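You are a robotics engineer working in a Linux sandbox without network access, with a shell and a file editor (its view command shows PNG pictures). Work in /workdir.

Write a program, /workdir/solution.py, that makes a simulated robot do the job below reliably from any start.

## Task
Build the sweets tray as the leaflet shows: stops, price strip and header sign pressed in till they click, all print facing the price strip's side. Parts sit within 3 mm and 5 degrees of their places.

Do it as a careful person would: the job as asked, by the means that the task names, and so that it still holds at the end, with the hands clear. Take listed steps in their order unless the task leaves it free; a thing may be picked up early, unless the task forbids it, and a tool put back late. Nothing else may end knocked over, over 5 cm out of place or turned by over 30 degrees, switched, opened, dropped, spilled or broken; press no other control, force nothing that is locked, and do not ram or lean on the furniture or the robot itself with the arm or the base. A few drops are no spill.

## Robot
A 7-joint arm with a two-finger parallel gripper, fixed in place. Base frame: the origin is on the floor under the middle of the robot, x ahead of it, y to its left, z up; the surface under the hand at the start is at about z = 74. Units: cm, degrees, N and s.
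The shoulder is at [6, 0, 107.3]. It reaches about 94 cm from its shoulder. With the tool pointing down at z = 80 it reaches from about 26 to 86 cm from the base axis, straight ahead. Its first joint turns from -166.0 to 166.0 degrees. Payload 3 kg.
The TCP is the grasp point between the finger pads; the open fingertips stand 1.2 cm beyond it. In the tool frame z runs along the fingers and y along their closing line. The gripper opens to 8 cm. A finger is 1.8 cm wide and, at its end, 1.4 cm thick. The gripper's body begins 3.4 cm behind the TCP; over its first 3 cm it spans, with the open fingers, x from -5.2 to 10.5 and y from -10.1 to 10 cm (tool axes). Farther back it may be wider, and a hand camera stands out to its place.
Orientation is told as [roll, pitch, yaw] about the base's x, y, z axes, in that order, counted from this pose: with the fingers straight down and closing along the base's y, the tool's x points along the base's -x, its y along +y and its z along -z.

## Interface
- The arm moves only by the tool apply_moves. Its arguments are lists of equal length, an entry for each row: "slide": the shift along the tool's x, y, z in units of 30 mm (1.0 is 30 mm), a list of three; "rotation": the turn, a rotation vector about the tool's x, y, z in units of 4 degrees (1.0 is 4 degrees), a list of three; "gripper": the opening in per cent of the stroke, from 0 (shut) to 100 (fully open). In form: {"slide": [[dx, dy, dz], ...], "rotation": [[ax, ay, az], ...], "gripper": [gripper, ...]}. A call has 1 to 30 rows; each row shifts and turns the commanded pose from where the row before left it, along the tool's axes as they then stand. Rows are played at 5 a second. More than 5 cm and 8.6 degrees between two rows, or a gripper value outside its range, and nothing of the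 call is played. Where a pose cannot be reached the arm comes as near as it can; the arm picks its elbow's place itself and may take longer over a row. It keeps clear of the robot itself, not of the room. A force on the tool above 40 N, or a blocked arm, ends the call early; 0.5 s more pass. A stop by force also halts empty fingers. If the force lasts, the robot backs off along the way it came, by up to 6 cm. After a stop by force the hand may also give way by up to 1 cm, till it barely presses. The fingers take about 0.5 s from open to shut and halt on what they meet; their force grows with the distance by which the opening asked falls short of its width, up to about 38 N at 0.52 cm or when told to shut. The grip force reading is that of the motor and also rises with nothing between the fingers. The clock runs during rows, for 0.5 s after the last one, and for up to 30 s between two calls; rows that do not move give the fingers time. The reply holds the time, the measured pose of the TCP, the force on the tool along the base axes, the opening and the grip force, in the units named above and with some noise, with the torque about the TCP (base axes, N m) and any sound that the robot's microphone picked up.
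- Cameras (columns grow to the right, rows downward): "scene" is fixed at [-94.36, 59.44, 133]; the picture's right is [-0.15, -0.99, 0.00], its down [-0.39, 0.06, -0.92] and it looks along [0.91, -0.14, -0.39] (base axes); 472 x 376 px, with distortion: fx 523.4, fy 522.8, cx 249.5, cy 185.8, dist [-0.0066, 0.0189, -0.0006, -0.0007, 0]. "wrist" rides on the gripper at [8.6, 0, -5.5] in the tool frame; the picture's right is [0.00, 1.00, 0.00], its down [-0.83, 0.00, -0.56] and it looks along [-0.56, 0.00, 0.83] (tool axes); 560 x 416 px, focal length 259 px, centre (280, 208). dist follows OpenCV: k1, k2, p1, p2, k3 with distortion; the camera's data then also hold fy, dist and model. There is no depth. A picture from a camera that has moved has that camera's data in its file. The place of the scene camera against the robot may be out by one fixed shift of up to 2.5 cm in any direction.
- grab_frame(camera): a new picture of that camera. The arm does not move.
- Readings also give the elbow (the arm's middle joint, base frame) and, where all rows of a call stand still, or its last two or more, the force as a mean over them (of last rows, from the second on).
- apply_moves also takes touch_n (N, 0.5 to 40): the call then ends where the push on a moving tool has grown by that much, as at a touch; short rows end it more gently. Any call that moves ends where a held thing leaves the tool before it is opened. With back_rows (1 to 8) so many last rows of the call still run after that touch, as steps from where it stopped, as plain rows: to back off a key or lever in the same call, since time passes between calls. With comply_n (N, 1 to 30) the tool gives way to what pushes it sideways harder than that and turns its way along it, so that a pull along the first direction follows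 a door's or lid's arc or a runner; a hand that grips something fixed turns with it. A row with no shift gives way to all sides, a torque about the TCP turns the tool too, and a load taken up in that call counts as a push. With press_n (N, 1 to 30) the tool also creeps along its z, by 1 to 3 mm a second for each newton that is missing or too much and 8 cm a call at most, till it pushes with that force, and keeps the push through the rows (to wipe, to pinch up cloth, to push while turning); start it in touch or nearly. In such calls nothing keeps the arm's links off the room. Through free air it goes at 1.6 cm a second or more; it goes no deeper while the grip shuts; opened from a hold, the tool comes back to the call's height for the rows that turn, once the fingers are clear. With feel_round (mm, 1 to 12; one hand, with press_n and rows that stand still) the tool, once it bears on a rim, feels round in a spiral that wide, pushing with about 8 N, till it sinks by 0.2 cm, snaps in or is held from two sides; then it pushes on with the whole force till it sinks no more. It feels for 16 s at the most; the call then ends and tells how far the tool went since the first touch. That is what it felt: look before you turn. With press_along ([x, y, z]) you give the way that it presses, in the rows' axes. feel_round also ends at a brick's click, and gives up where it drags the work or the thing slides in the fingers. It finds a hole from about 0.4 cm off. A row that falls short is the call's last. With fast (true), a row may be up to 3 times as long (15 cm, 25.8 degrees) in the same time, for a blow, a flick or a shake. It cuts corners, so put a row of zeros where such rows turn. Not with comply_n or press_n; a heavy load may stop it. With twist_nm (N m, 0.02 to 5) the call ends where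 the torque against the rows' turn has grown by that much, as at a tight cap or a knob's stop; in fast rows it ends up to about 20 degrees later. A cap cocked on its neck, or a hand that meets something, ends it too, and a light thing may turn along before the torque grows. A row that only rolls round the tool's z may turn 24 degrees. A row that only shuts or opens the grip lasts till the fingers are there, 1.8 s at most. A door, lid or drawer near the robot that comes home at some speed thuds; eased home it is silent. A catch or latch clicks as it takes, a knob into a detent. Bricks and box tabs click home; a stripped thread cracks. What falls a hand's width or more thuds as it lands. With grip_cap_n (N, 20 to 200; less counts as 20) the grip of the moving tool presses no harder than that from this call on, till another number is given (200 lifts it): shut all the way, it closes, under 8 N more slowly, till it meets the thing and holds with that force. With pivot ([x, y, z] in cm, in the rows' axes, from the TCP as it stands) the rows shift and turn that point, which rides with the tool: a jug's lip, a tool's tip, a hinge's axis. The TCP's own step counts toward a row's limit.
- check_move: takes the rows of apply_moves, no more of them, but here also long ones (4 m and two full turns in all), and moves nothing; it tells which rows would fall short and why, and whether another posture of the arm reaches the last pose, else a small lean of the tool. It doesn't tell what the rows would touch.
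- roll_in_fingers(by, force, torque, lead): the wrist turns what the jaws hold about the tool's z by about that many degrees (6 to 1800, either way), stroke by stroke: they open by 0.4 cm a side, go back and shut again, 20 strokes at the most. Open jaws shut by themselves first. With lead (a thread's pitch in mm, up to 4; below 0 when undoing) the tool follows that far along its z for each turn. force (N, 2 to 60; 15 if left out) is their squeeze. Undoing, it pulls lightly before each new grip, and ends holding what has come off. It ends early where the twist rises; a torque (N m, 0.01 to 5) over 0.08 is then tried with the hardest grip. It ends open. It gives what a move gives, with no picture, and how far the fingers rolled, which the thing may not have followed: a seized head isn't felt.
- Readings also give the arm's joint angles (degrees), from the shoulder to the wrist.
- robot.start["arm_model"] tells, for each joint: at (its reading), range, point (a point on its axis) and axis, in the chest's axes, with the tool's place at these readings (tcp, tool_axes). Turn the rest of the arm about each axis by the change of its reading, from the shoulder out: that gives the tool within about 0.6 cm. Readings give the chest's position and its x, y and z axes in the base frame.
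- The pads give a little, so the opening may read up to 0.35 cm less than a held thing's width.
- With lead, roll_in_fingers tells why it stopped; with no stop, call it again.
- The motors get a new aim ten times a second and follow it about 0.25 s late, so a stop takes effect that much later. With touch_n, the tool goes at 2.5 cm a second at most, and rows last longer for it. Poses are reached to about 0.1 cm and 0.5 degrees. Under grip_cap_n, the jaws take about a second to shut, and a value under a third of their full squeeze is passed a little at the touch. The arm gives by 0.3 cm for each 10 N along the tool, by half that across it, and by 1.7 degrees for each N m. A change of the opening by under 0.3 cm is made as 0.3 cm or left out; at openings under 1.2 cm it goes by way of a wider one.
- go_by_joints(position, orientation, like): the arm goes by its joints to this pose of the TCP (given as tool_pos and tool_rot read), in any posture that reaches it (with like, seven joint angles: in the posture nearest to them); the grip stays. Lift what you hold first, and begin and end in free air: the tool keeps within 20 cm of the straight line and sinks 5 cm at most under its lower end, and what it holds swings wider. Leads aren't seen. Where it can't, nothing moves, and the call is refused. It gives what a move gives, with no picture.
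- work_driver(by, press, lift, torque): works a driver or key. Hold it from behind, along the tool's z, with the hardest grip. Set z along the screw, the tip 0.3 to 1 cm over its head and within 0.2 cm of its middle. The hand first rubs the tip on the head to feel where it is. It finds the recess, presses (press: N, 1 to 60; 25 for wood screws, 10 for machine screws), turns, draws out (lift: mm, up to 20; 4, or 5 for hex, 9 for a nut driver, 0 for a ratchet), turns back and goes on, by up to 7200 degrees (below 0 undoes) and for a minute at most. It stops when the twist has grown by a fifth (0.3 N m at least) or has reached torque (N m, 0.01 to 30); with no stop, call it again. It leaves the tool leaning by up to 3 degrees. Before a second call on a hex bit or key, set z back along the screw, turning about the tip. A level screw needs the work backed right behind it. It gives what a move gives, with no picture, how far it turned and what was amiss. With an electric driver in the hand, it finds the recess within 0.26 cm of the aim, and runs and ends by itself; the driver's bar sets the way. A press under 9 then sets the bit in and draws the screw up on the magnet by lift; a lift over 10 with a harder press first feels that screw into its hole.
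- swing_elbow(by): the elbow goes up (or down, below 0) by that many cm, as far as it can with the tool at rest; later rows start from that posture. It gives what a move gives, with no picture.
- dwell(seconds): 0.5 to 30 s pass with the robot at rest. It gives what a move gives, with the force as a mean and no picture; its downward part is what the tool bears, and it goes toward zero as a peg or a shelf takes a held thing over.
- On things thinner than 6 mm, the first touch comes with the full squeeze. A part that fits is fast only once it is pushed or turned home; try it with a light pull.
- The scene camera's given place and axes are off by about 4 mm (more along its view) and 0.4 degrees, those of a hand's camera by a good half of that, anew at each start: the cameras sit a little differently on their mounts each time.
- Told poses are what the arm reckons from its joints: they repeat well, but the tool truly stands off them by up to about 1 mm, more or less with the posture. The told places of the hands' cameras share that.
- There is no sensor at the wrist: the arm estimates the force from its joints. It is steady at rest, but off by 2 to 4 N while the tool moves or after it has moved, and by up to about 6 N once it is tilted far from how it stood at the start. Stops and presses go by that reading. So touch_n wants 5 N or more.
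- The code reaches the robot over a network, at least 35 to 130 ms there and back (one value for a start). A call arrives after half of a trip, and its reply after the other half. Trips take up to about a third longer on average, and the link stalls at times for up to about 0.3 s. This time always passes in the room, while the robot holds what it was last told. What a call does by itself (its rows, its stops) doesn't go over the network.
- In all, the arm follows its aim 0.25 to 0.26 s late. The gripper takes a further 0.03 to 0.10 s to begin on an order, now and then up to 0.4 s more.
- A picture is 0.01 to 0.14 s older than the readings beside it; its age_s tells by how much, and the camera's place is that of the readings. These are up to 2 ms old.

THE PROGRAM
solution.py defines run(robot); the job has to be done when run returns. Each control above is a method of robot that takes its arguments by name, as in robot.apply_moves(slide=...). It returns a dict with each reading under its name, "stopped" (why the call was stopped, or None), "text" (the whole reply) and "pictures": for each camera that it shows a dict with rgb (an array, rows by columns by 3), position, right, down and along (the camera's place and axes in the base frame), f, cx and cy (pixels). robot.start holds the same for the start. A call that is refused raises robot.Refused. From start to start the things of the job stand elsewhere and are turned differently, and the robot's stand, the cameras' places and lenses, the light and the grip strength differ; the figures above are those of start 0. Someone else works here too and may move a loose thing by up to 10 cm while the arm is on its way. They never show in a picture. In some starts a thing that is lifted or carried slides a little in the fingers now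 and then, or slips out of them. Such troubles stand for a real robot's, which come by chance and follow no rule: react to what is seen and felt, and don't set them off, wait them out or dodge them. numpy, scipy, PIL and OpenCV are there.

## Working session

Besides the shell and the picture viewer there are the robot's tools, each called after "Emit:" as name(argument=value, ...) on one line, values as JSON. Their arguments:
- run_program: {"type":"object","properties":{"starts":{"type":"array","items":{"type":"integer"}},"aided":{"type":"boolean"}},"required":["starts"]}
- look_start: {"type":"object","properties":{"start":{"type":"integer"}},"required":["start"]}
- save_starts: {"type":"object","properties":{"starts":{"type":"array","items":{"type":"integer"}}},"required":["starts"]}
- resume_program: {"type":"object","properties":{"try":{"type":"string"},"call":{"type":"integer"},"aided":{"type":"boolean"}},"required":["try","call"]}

Start 0 reads:
t: 0.0
tool_pos: [4.04, 48.86, 102.19]
tool_rot: [-0.1, 0.1, -0.1]
contact_force: [0.0, 0.0, 0.0]
moment: [0.0, 0.0, 0.0]
width: 8.0
grip_force: 0.0
joint angles: [63.6, -7.4, 28.2, 133.9, 4.6, 52.9, 89.0]
elbow: [3.9, 4.49, 139.59]
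chest position: [0.02, 0.02, 107.29]
chest axes: [[1.0, 0.0004, 0.0], [-0.0004, 1.0, 0.0], [0.0, 0.0, 1.0]]
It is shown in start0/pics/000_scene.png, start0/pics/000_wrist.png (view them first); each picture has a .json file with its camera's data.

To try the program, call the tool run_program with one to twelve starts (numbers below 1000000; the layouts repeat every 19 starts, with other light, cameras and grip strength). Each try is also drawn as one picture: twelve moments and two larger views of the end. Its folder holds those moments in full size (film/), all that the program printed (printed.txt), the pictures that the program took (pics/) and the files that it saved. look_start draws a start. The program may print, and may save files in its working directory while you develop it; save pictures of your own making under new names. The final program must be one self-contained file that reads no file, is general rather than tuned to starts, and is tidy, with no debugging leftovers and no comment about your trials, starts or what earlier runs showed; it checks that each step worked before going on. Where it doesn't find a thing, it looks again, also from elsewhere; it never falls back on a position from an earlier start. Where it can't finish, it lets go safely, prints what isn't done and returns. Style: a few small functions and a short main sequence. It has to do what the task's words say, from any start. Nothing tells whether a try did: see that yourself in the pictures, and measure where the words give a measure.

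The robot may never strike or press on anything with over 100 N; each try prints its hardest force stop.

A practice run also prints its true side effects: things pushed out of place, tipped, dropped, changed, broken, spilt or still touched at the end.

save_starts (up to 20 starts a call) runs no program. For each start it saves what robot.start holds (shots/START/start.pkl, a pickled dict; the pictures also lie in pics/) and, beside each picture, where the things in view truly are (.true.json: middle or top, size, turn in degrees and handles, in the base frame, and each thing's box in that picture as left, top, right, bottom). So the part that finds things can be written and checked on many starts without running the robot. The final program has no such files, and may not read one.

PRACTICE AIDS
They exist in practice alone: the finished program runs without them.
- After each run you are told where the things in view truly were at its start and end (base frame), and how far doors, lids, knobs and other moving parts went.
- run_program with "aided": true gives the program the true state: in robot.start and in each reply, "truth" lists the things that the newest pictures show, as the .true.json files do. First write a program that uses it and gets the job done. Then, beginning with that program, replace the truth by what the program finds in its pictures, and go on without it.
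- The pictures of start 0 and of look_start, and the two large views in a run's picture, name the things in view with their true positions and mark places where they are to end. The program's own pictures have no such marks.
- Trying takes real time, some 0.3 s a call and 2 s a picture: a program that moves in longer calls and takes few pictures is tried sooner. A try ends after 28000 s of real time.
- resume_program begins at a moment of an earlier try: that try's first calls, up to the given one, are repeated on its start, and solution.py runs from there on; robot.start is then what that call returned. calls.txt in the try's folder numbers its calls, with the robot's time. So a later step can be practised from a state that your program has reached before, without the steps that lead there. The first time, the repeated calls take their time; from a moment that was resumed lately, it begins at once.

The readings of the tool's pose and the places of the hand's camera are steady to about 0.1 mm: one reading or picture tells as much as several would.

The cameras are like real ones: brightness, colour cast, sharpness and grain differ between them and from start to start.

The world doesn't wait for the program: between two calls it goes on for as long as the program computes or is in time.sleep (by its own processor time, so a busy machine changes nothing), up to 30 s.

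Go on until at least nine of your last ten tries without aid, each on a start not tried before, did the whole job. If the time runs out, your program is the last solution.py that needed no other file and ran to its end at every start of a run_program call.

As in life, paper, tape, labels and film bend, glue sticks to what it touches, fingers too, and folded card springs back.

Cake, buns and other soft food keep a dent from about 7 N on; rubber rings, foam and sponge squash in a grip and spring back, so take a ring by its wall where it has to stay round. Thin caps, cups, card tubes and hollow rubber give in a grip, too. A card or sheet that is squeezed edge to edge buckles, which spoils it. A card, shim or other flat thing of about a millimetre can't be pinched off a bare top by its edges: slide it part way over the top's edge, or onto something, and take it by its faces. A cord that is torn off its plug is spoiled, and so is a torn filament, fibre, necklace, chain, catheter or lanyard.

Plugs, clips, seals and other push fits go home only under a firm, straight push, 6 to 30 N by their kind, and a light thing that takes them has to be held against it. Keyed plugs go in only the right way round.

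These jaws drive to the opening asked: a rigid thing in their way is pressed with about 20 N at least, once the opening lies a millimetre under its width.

```bash
cd /workdir; ls -laR . | head -60; cat start0/pics/*.json; nproc; free -g; python3 -V
```

```text
.:
total 16
drwxr-xr-x  4 agent agent 4096 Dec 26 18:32 .
drwxr-xr-x 22 root  root  4096 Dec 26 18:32 ..
drwxr-xr-x  2 agent agent 4096 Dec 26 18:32 pics
drwxr-xr-x  3 agent agent 4096 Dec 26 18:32 start0

./pics:
total 8
drwxr-xr-x 2 agent agent 4096 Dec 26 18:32 .
drwxr-xr-x 4 agent agent 4096 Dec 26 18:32 ..

./start0:
total 12
drwxr-xr-x 3 agent agent 4096 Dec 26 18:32 .
drwxr-xr-x 4 agent agent 4096 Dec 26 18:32 ..
drwxr-xr-x 2 agent agent 4096 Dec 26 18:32 pics

./start0/pics:
total 624
drwxr-xr-x 2 agent agent   4096 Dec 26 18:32 .
drwxr-xr-x 3 agent agent   4096 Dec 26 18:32 ..
-rw-r--r-- 1 agent agent    277 Jan  1  1970 000_scene.json
-rw-r--r-- 1 agent agent 296106 Jan  1  1970 000_scene.png
-rw-r--r-- 1 agent agent    195 Jan  1  1970 000_wrist.json
-rw-r--r-- 1 agent agent 321035 Jan  1  1970 000_wrist.png
{"position": [-94.36, 59.44, 133.0], "right": [-0.1516, -0.9884, 0.0], "down": [-0.3862, 0.0592, -0.9205], "along": [0.9099, -0.1395, -0.3907], "f": 523.4, "cx": 249.5, "cy": 185.8, "fy": 522.8, "dist": [-0.0066, 0.0189, -0.0006, -0.0007, 0], "model": "radial", "age_s": 0.025}{"position": [-4.48, 48.86, 107.74], "right": [0.0014, 1.0, -0.0007], "down": [0.8286, -0.0008, 0.5599], "along": [0.5599, -0.0013, -0.8286], "f": 258.7, "cx": 280.0, "cy": 208.0, "age_s": 0.025}2
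               total        used        free      shared  buff/cache   available
Mem:               3           0           3           0           0           3
Swap:              0           0           0
Python 3.13.15
```

View /workdir/start0/pics/000_scene.png

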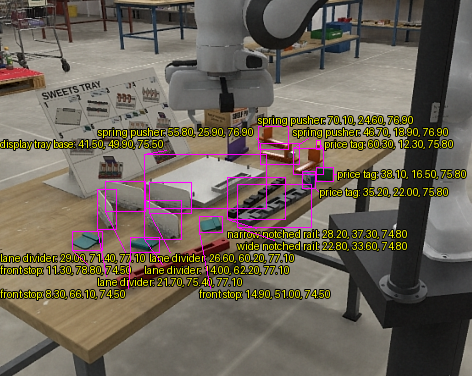

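View /workdir/start0/pics/000_wrist.png

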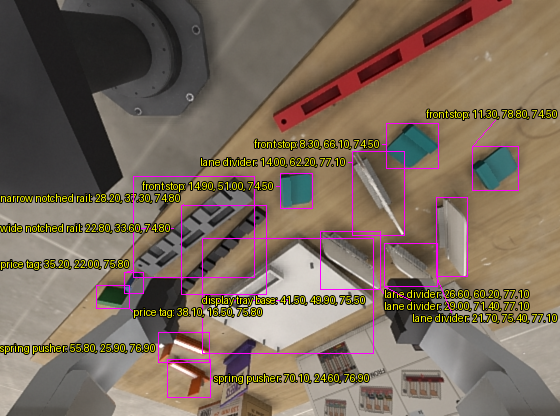

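Emit:
save_starts(starts=[0,1,2,3,4,5,6,7,8,9,10,11,12,13,14,15,16,17,18])

```text
shots/0: start.pkl, pics/000_scene.true.json, pics/000_wrist.true.json
shots/1: start.pkl, pics/000_scene.true.json, pics/000_wrist.true.json
shots/2: start.pkl, pics/000_scene.true.json, pics/000_wrist.true.json
shots/3: start.pkl, pics/000_scene.true.json, pics/000_wrist.true.json
shots/4: start.pkl, pics/000_scene.true.json, pics/000_wrist.true.json
shots/5: start.pkl, pics/000_scene.true.json, pics/000_wrist.true.json
shots/6: start.pkl, pics/000_scene.true.json, pics/000_wrist.true.json
shots/7: start.pkl, pics/000_scene.true.json, pics/000_wrist.true.json
shots/8: start.pkl, pics/000_scene.true.json, pics/000_wrist.true.json
shots/9: start.pkl, pics/000_scene.true.json, pics/000_wrist.true.json
shots/10: start.pkl, pics/000_scene.true.json, pics/000_wrist.true.json
shots/11: start.pkl, pics/000_scene.true.json, pics/000_wrist.true.json
shots/12: start.pkl, pics/000_scene.true.json, pics/000_wrist.true.json
shots/13: start.pkl, pics/000_scene.true.json, pics/000_wrist.true.json
shots/14: start.pkl, pics/000_scene.true.json, pics/000_wrist.true.json
shots/15: start.pkl, pics/000_scene.true.json, pics/000_wrist.true.json
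shots/16: start.pkl, pics/000_scene.true.json, pics/000_wrist.true.json
shots/17: start.pkl, pics/000_scene.true.json, pics/000_wrist.true.json
shots/18: start.pkl, pics/000_scene.true.json, pics/000_wrist.true.json
```

Emit:
look_start(start=1)

```text
t: 0.0
tool_pos: [52.76, 1.21, 99.18]
tool_rot: [0.0, 0.0, 0.0]
contact_force: [0.0, 0.0, 0.0]
moment: [0.0, 0.0, 0.0]
width: 7.99
grip_force: 0.2
joint angles: [1.0, -7.5, 0.4, 139.9, 0.1, 47.5, 1.4]
elbow: [10.09, 0.11, 139.71]
chest position: [0.01, -0.02, 107.29]
chest axes: [[1.0, 0.0004, 0.0], [-0.0004, 1.0, 0.0], [0.0, 0.0, 1.0]]
pictures: runs/002_start1/pics/000_scene.png, runs/002_start1/pics/000_wrist.png
```

```bash
cd /workdir; ls -R shots/0 runs; cat shots/0/pics/000_scene.true.json; echo; cat shots/0/pics/000_wrist.true.json; python3 -c "
import pickle
d=pickle.load(open('shots/0/start.pkl','rb'))
for k,v in d.items():
    if k!='pictures': print(k,v)
for k,v in d['pictures'].items(): print(k,{a:(b if a!='rgb' else b.shape) for a,b in v.items()})
"; pip list 2>/dev/null; which gcc g++ cc
```

```text
runs:
002_start1

runs/002_start1:
pics

runs/002_start1/pics:
000_scene.json
000_scene.png
000_wrist.json
000_wrist.png

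shots/0:
pics
start.pkl

shots/0/pics:
000_scene.json
000_scene.png
000_scene.true.json
000_wrist.json
000_wrist.png
000_wrist.true.json
{"time_s": 0.0, "things": [{"name": "display tray base", "centre": [41.5, 49.9, 75.5], "size": [27.0, 22.0, 3.1], "yaw": 135.0, "tilt": 0, "foot_top_z": [74.0, 77.1], "box": [144, 154, 266, 208]}, {"name": "narrow notched rail", "centre": [28.2, 37.3, 74.8], "size": [25.6, 2.0, 1.6], "yaw": -41.0, "tilt": 0, "foot_top_z": [74.0, 75.6], "box": [227, 177, 285, 219]}, {"name": "wide notched rail", "centre": [22.8, 33.6, 74.8], "size": [25.6, 4.1, 1.6], "yaw": 131.0, "tilt": 0, "foot_top_z": [74.0, 75.6], "box": [237, 184, 311, 227]}, {"name": "lane divider", "centre": [26.6, 60.2, 77.1], "size": [2.0, 12.8, 6.2], "yaw": -39.0, "tilt": 0, "foot_top_z": [74.0, 80.2], "box": [149, 182, 191, 213]}, {"name": "lane divider", "centre": [29.0, 71.4, 77.1], "size": [2.0, 12.8, 6.2], "yaw": -38.0, "tilt": 0, "foot_top_z": [74.0, 80.2], "box": [105, 181, 145, 211]}, {"name": "lane divider", "centre": [14.0, 62.2, 77.1], "size": [2.0, 12.8, 6.2], "yaw": 126.0, "tilt": 0, "foot_top_z": [74.0, 80.2], "box": [144, 200, 181, 239]}, {"name": "lane divider", "centre": [21.7, 75.4, 77.1], "size": [2.0, 12.8, 6.2], "yaw": 111.0, "tilt": 0, "foot_top_z": [74.0, 80.2], "box": [97, 189, 116, 229]}, {"name": "spring pusher", "centre": [46.7, 18.9, 76.9], "size": [4.0, 12.8, 5.8], "yaw": -137.0, "tilt": 0, "foot_top_z": [74.0, 79.8], "box": [293, 148, 323, 174]}, {"name": "price tag", "centre": [60.3, 12.3, 75.8], "size": [4.6, 1.2, 3.6], "yaw": -18.0, "tilt": 0, "foot_top_z": [74.0, 77.6], "box": [316, 140, 320, 149]}, {"name": "spring pusher", "centre": [55.8, 25.9, 76.9], "size": [4.0, 12.8, 5.8], "yaw": 139.0, "tilt": 0, "foot_top_z": [74.0, 79.8], "box": [260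, 143, 299, 164]}, {"name": "price tag", "centre": [38.1, 16.5, 75.8], "size": [4.6, 1.2, 3.6], "yaw": 70.0, "tilt": 0, "foot_top_z": [74.0, 77.6], "box": [316, 167, 333, 181]}, {"name": "spring pusher", "centre": [70.1, 24.6, 76.9], "size": [4.0, 12.8, 5.8], "yaw": -54.0, "tilt": 0, "foot_top_z": [74.0, 79.8], "box": [258, 126, 288, 149]}, {"name": "price tag", "centre": [35.2, 22.0, 75.8], "size": [4.6, 1.2, 3.6], "yaw": -164.0, "tilt": 0, "foot_top_z": [74.0, 77.6], "box": [302, 171, 315, 188]}, {"name": "front stop", "centre": [11.3, 78.8, 74.5], "size": [5.0, 1.2, 4.6], "yaw": -134.0, "tilt": 97, "foot_top_z": [73.6, 75.4], "box": [72, 231, 102, 250]}, {"name": "front stop", "centre": [14.9, 51.0, 74.5], "size": [5.0, 1.2, 4.6], "yaw": -176.0, "tilt": 97, "foot_top_z": [73.6, 75.4], "box": [199, 216, 222, 232]}, {"name": "front stop", "centre": [8.3, 66.1, 74.5], "size": [5.0, 1.2, 4.6], "yaw": 57.0, "tilt": 97, "foot_top_z": [73.6, 75.4], "box": [130, 237, 159, 252]}]}
{"time_s": 0.0, "things": [{"name": "display tray base", "centre": [41.5, 49.9, 75.5], "size": [27.0, 22.0, 3.1], "yaw": 135.0, "tilt": 0, "foot_top_z": [74.0, 77.1], "box": [202, 238, 373, 353]}, {"name": "narrow notched rail", "centre": [28.2, 37.3, 74.8], "size": [25.6, 2.0, 1.6], "yaw": -41.0, "tilt": 0, "foot_top_z": [74.0, 75.6], "box": [181, 205, 266, 294]}, {"name": "wide notched rail", "centre": [22.8, 33.6, 74.8], "size": [25.6, 4.1, 1.6], "yaw": 131.0, "tilt": 0, "foot_top_z": [74.0, 75.6], "box": [133, 176, 254, 277]}, {"name": "lane divider", "centre": [26.6, 60.2, 77.1], "size": [2.0, 12.8, 6.2], "yaw": -39.0, "tilt": 0, "foot_top_z": [74.0, 80.2], "box": [320, 231, 380, 289]}, {"name": "lane divider", "centre": [29.0, 71.4, 77.1], "size": [2.0, 12.8, 6.2], "yaw": -38.0, "tilt": 0, "foot_top_z":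 [74.0, 80.2], "box": [384, 243, 437, 286]}, {"name": "lane divider", "centre": [14.0, 62.2, 77.1], "size": [2.0, 12.8, 6.2], "yaw": 126.0, "tilt": 0, "foot_top_z": [74.0, 80.2], "box": [352, 151, 404, 235]}, {"name": "lane divider", "centre": [21.7, 75.4, 77.1], "size": [2.0, 12.8, 6.2], "yaw": 111.0, "tilt": 0, "foot_top_z": [74.0, 80.2], "box": [436, 197, 467, 276]}, {"name": "spring pusher", "centre": [46.7, 18.9, 76.9], "size": [4.0, 12.8, 5.8], "yaw": -137.0, "tilt": 0, "foot_top_z": [74.0, 79.8]}, {"name": "price tag", "centre": [60.3, 12.3, 75.8], "size": [4.6, 1.2, 3.6], "yaw": -18.0, "tilt": 0, "foot_top_z": [74.0, 77.6]}, {"name": "spring pusher", "centre": [55.8, 25.9, 76.9], "size": [4.0, 12.8, 5.8], "yaw": 139.0, "tilt": 0, "foot_top_z": [74.0, 79.8], "box": [158, 332, 209, 362]}, {"name": "price tag", "centre": [38.1, 16.5, 75.8], "size": [4.6, 1.2, 3.6], "yaw": 70.0, "tilt": 0, "foot_top_z": [74.0, 77.6], "box": [96, 285, 129, 308]}, {"name": "spring pusher", "centre": [70.1, 24.6, 76.9], "size": [4.0, 12.8, 5.8], "yaw": -54.0, "tilt": 0, "foot_top_z": [74.0, 79.8], "box": [167, 359, 210, 397]}, {"name": "price tag", "centre": [35.2, 22.0, 75.8], "size": [4.6, 1.2, 3.6], "yaw": -164.0, "tilt": 0, "foot_top_z": [74.0, 77.6], "box": [124, 272, 143, 293]}, {"name": "front stop", "centre": [11.3, 78.8, 74.5], "size": [5.0, 1.2, 4.6], "yaw": -134.0, "tilt": 97, "foot_top_z": [73.6, 75.4], "box": [472, 146, 518, 190]}, {"name": "front stop", "centre": [14.9, 51.0, 74.5], "size": [5.0, 1.2, 4.6], "yaw": -176.0, "tilt": 97, "foot_top_z": [73.6, 75.4], "box": [280, 173, 312, 208]}, {"name": "front stop", "centre": [8.3, 66.1, 74.5], "size": [5.0, 1.2, 4.6], "yaw": 57.0, "tilt": 97, "foot_top_z": [73.6, 75.4], "box": [386, 123, 438, 168]}]}stopped None
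text t: 0.0
tool_pos: [4.04, 48.86, 102.19]
tool_rot: [-0.1, 0.1, -0.1]
contact_force: [0.0, 0.0, 0.0]
moment: [0.0, 0.0, 0.0]
width: 8.0
grip_force: 0.0
joint angles: [63.6, -7.4, 28.2, 133.9, 4.6, 52.9, 89.0]
elbow: [3.9, 4.49, 139.59]
chest position: [0.02, 0.02, 107.29]
chest axes: [[1.0, 0.0004, 0.0], [-0.0004, 1.0, 0.0], [0.0, 0.0, 1.0]]
t 0.0
tool_pos [4.04, 48.86, 102.19]
tool_rot [-0.1, 0.1, -0.1]
contact_force [0.0, 0.0, 0.0]
moment [0.0, 0.0, 0.0]
width 8.0
grip_force 0.0
joint angles [63.6, -7.4, 28.2, 133.9, 4.6, 52.9, 89.0]
elbow [3.9, 4.49, 139.59]
chest position [0.02, 0.02, 107.29]
chest axes [[1.0, 0.0004, 0.0], [-0.0004, 1.0, 0.0], [0.0, 0.0, 1.0]]
arm_model {'at': [63.61, -7.45, 28.2, 133.87, 4.56, 52.86, 88.99], 'range': [[-164.0, 164.0], [-99.0, 99.0], [-164.0, 164.0], [6.0, 174.0], [-164.0, 164.0], [-33.0, 179.0], [-209.0, 119.0]], 'point': [[6.0, 0.0, 0.0], [6.0, 0.0, 0.0], [4.18, -3.67, 31.33], [3.89, 4.52, 32.28], [3.92, 40.08, 15.6], [3.92, 40.08, 15.6], [4.07, 48.87, 4.89]], 'axis': [[0.0, 0.0, 1.0], [-0.8958, 0.4445, 0.0], [-0.0576, -0.1161, 0.9916], [-0.9977, -0.028, -0.0612], [0.0148, 0.7962, -0.6049], [-0.9998, 0.0202, 0.0021], [-0.0021, -0.0013, -1.0]], 'slides': [False, False, False, False, False, False, False], 'tcp': [4.05, 48.85, -5.11], 'tool_axes': [[-1.0, 0.0025, 0.0021], [0.0025, 1.0, -0.0014], [-0.0021, -0.0013, -1.0]]}
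scene {'position': array([-94.36,  59.44, 133.  ]), 'right': array([-0.1516, -0.9884,  0.    ]), 'down': array([-0.3862,  0.0592, -0.9205]), 'along': array([ 0.9099, -0.1395, -0.3907]), 'f': 523.4, 'cx': 249.5, 'cy': 185.8, 'fy': 522.8, 'dist': array([-0.0066,  0.0189, -0.0006, -0.0007,  0.    ]), 'model': 'radial', 'age_s': 0.025, 'rgb': (376, 472, 3)}
wrist {'position': array([ -4.48,  48.86, 107.74]), 'right': array([ 1.4e-03,  1.0e+00, -7.0e-04]), 'down': array([ 8.286e-01, -8.000e-04,  5.599e-01]), 'along': array([ 0.5599, -0.0013, -0.8286]), 'f': 258.7, 'cx': 280.0, 'cy': 208.0, 'age_s': 0.025, 'rgb': (416, 560, 3)}which: no gcc in (/usr/local/sbin:/usr/local/bin:/usr/sbin:/usr/bin:/sbin:/bin)
which: no g++ in (/usr/local/sbin:/usr/local/bin:/usr/sbin:/usr/bin:/sbin:/bin)
which: no cc in (/usr/local/sbin:/usr/local/bin:/usr/sbin:/usr/bin:/sbin:/bin)
```

View /workdir/runs/002_start1/pics/000_scene.png

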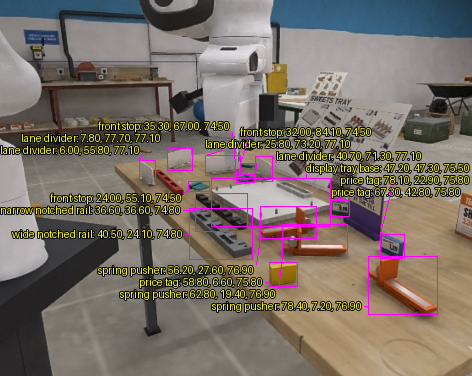

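View /workdir/runs/002_start1/pics/000_wrist.png

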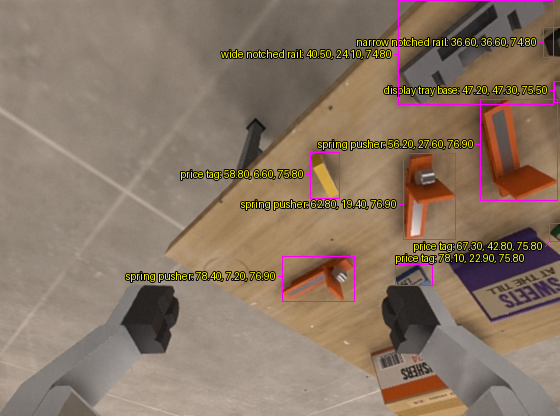

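```bash
cd /workdir; mkdir -p v; cat > mont.py <<'E'
import sys,cv2,numpy as np
def mont(files,out,cols=2,scale=1.0):
    ims=[cv2.imread(f) if isinstance(f,str) else f for f in files]
    ims=[cv2.resize(i,None,fx=scale,fy=scale,interpolation=cv2.INTER_CUBIC) for i in ims]
    h=max(i.shape[0] for i in ims);w=max(i.shape[1] for i in ims)
    rows=(len(ims)+cols-1)//cols
    M=np.zeros((rows*h,cols*w,3),np.uint8)
    for k,i in enumerate(ims):
        M[k//cols*h:k//cols*h+i.shape[0],k%cols*w:k%cols*w+i.shape[1]]=i
        if isinstance(files[k],str): cv2.putText(M,files[k][-28:],(k%cols*w+3,k//cols*h+12),0,0.4,(0,255,255),1)
    cv2.imwrite(out,M)
if __name__=='__main__':
    mont(sys.argv[4:],sys.argv[1],int(sys.argv[2]),float(sys.argv[3]))
E
python3 mont.py v/a.png 4 1 $(for i in 0 1 2 3 4 5 6 7 8 9 10 11; do echo shots/$i/pics/000_scene.png; done)
python3 mont.py v/b.png 1 3 shots/0/pics/000_scene.png
python3 - <<'E'
import json,pickle
for s in range(19):
    d=pickle.load(open(f'shots/{s}/start.pkl','rb'))
    print(s,d['tool_pos'],d['tool_rot'],d['chest position'],d['pictures']['scene']['position'],d['pictures']['scene']['rgb'].shape,d['pictures']['wrist']['f'],d['pictures']['wrist']['rgb'].shape, d['pictures']['wrist'].get('dist'))
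    T={}
    for c in ('scene','wrist'):
        for t in json.load(open(f'shots/{s}/pics/000_{c}.true.json'))['things']:
            T[(t['name'],tuple(t['centre']))]=t
    from collections import Counter
    print('   ',dict(Counter(k[0] for k in T)), [(t['centre'],t['yaw']) for k,t in T.items() if 'base' in k[0]])
E
```

```text
0 [4.04, 48.86, 102.19] [-0.1, 0.1, -0.1] [0.02, 0.02, 107.29] [-94.36  59.44 133.  ] (376, 472, 3) 258.7 (416, 560, 3) None
    {'display tray base': 1, 'narrow notched rail': 1, 'wide notched rail': 1, 'lane divider': 4, 'spring pusher': 3, 'price tag': 3, 'front stop': 3} [([41.5, 49.9, 75.5], 135.0)]
1 [52.76, 1.21, 99.18] [0.0, 0.0, 0.0] [0.01, -0.02, 107.29] [ 69.39 -56.79 112.56] (376, 472, 3) 258.7 (416, 560, 3) None
    {'display tray base': 1, 'narrow notched rail': 1, 'wide notched rail': 1, 'lane divider': 4, 'spring pusher': 3, 'price tag': 3, 'front stop': 3} [([47.2, 47.3, 75.5], -45.0)]
2 [10.08, 51.65, 102.54] [0.2, 0.1, 0.1] [0.01, -0.01, 107.3] [-90.73  38.53 117.43] (376, 472, 3) 258.7 (416, 560, 3) None
    {'display tray base': 1, 'narrow notched rail': 1, 'wide notched rail': 1, 'lane divider': 4, 'spring pusher': 3, 'price tag': 3, 'front stop': 3} [([50.8, 36.6, 75.5], -45.0)]
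3 [38.98, 12.91, 105.51] [0.1, 0.1, 0.0] [-0.01, 0.01, 107.3] [-45.02  80.71 114.87] (376, 472, 3) 258.7 (416, 560, 3) None
    {'display tray base': 1, 'narrow notched rail': 1, 'wide notched rail': 1, 'lane divider': 4, 'spring pusher': 3, 'price tag': 3, 'front stop': 3} [([47.2, 47.3, 75.5], -45.0)]
4 [22.2, 48.25, 108.92] [0.0, -0.1, 0.0] [-0.0, 0.03, 107.3] [-45.6   33.22 108.73] (376, 472, 3) 258.7 (416, 560, 3) None
    {'display tray base': 1, 'narrow notched rail': 1, 'wide notched rail': 1, 'lane divider': 4, 'spring pusher': 3, 'price tag': 3, 'front stop': 3} [([60.4, 38.3, 75.5], -34.0)]
5 [35.14, 33.45, 107.92] [0.0, 0.0, 0.0] [-0.0, 0.0, 107.29] [ 84.93 -84.22 139.06] (376, 472, 3) 258.7 (416, 560, 3) None
    {'display tray base': 1, 'narrow notched rail': 1, 'wide notched rail': 1, 'lane divider': 4, 'spring pusher': 3, 'price tag': 3, 'front stop': 3} [([50.8, 36.6, 75.5], -45.0)]
6 [43.35, 35.42, 99.17] [0.0, 0.0, 0.0] [0.01, 0.02, 107.3] [ 72.99 -52.03 125.19] (376, 472, 3) 258.7 (416, 560, 3) None
    {'display tray base': 1, 'narrow notched rail': 1, 'wide notched rail': 1, 'lane divider': 3, 'spring pusher': 3, 'price tag': 3, 'front stop': 3, 'price strip': 1} [([50.8, 43.7, 75.5], -45.0)]
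7 [25.7, 44.59, 100.75] [0.0, 0.0, 0.0] [0.01, 0.0, 107.3] [ 89.62 -42.68 119.3 ] (376, 472, 3) 258.7 (416, 560, 3) None
    {'display tray base': 1, 'narrow notched rail': 1, 'wide notched rail': 1, 'lane divider': 4, 'spring pusher': 3, 'price tag': 3, 'front stop': 3} [([54.3, 47.3, 75.5], -45.0)]
8 [47.5, 20.34, 104.55] [0.0, 0.0, 0.0] [0.01, 0.01, 107.3] [-42.5   84.58 125.96] (376, 472, 3) 258.7 (416, 560, 3) None
    {'display tray base': 1, 'narrow notched rail': 1, 'wide notched rail': 1, 'lane divider': 4, 'spring pusher': 3, 'price tag': 3, 'front stop': 3} [([47.2, 40.2, 75.5], -45.0)]
9 [38.25, 29.9, 100.51] [0.0, -0.1, 0.0] [0.01, -0.0, 107.29] [-37.74  61.19 116.03] (376, 472, 3) 258.7 (416, 560, 3) None
    {'display tray base': 1, 'narrow notched rail': 1, 'wide notched rail': 1, 'lane divider': 4, 'spring pusher': 3, 'price tag': 3, 'front stop': 3} [([50.8, 36.6, 75.5], -45.0)]
10 [-1.15, 46.99, 105.42] [0.1, 0.1, 0.0] [-0.02, -0.01, 107.29] [-48.69  87.43 113.11] (376, 472, 3) 258.7 (416, 560, 3) None
    {'display tray base': 1, 'narrow notched rail': 1, 'wide notched rail': 1, 'lane divider': 4, 'spring pusher': 3, 'price tag': 3, 'front stop': 3} [([43.7, 43.7, 75.5], -45.0)]
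11 [10.21, 52.92, 102.0] [0.2, 0.1, 0.1] [0.01, 0.01, 107.31] [ 96.35 -37.88 116.13] (376, 472, 3) 258.7 (416, 560, 3) None
    {'display tray base': 1, 'narrow notched rail': 1, 'wide notched rail': 1, 'lane divider': 4, 'spring pusher': 3, 'price tag': 3, 'front stop': 3} [([54.3, 47.3, 75.5], -45.0)]
12 [40.43, 20.68, 105.26] [0.0, -0.1, 0.0] [0.0, 0.0, 107.3] [ -3.9  -75.43 112.61] (376, 472, 3) 258.7 (416, 560, 3) None
    {'display tray base': 1, 'narrow notched rail': 1, 'wide notched rail': 1, 'lane divider': 4, 'spring pusher': 3, 'price tag': 3, 'front stop': 3} [([71.8, -10.0, 75.5], -90.0)]
13 [40.09, -4.31, 101.44] [0.0, 0.0, 0.0] [0.0, -0.0, 107.31] [  71.1  -129.54  128.33] (376, 472, 3) 258.7 (416, 560, 3) None
    {'display tray base': 1, 'narrow notched rail': 1, 'wide notched rail': 1, 'lane divider': 4, 'spring pusher': 3, 'price tag': 3, 'front stop': 2, 'price strip': 1} [([54.3, 40.2, 75.5], -45.0)]
14 [38.46, 40.71, 105.4] [0.1, 0.0, -0.1] [0.01, 0.01, 107.3] [-45.17  73.29 131.82] (376, 472, 3) 258.7 (416, 560, 3) None
    {'display tray base': 1, 'narrow notched rail': 1, 'wide notched rail': 1, 'lane divider': 4, 'spring pusher': 3, 'price tag': 3, 'front stop': 3} [([47.2, 40.2, 75.5], -45.0)]
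15 [39.61, 3.34, 103.74] [0.0, 0.0, -0.1] [-0.01, 0.0, 107.31] [ 26.96  77.39 117.87] (376, 472, 3) 258.7 (416, 560, 3) None
    {'display tray base': 1, 'narrow notched rail': 1, 'wide notched rail': 1, 'lane divider': 4, 'spring pusher': 3, 'price tag': 3, 'front stop': 3} [([70.2, -12.9, 75.5], 180.0)]
16 [48.47, -1.98, 105.84] [0.0, 0.0, 0.0] [0.0, 0.02, 107.31] [-44.92  35.75 105.86] (376, 472, 3) 258.7 (416, 560, 3) None
    {'display tray base': 1, 'narrow notched rail': 1, 'wide notched rail': 1, 'lane divider': 4, 'spring pusher': 3, 'price tag': 3, 'front stop': 3} [([54.3, 33.1, 75.5], -45.0)]
17 [40.23, -4.86, 107.64] [0.0, -0.1, 0.0] [-0.01, -0.0, 107.29] [-48.39  47.12 125.32] (376, 472, 3) 258.7 (416, 560, 3) None
    {'display tray base': 1, 'narrow notched rail': 1, 'wide notched rail': 1, 'lane divider': 4, 'spring pusher': 3, 'price tag': 3, 'front stop': 3} [([50.8, 43.7, 75.5], -45.0)]
18 [36.1, 38.71, 107.15] [0.0, 0.0, 0.0] [0.01, 0.01, 107.28] [-90.55  44.75 140.33] (376, 472, 3) 258.7 (416, 560, 3) None
    {'display tray base': 1, 'narrow notched rail': 1, 'wide notched rail': 1, 'lane divider': 4, 'spring pusher': 3, 'price tag': 3, 'front stop': 3} [([40.2, 40.2, 75.5], -45.0)]
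```

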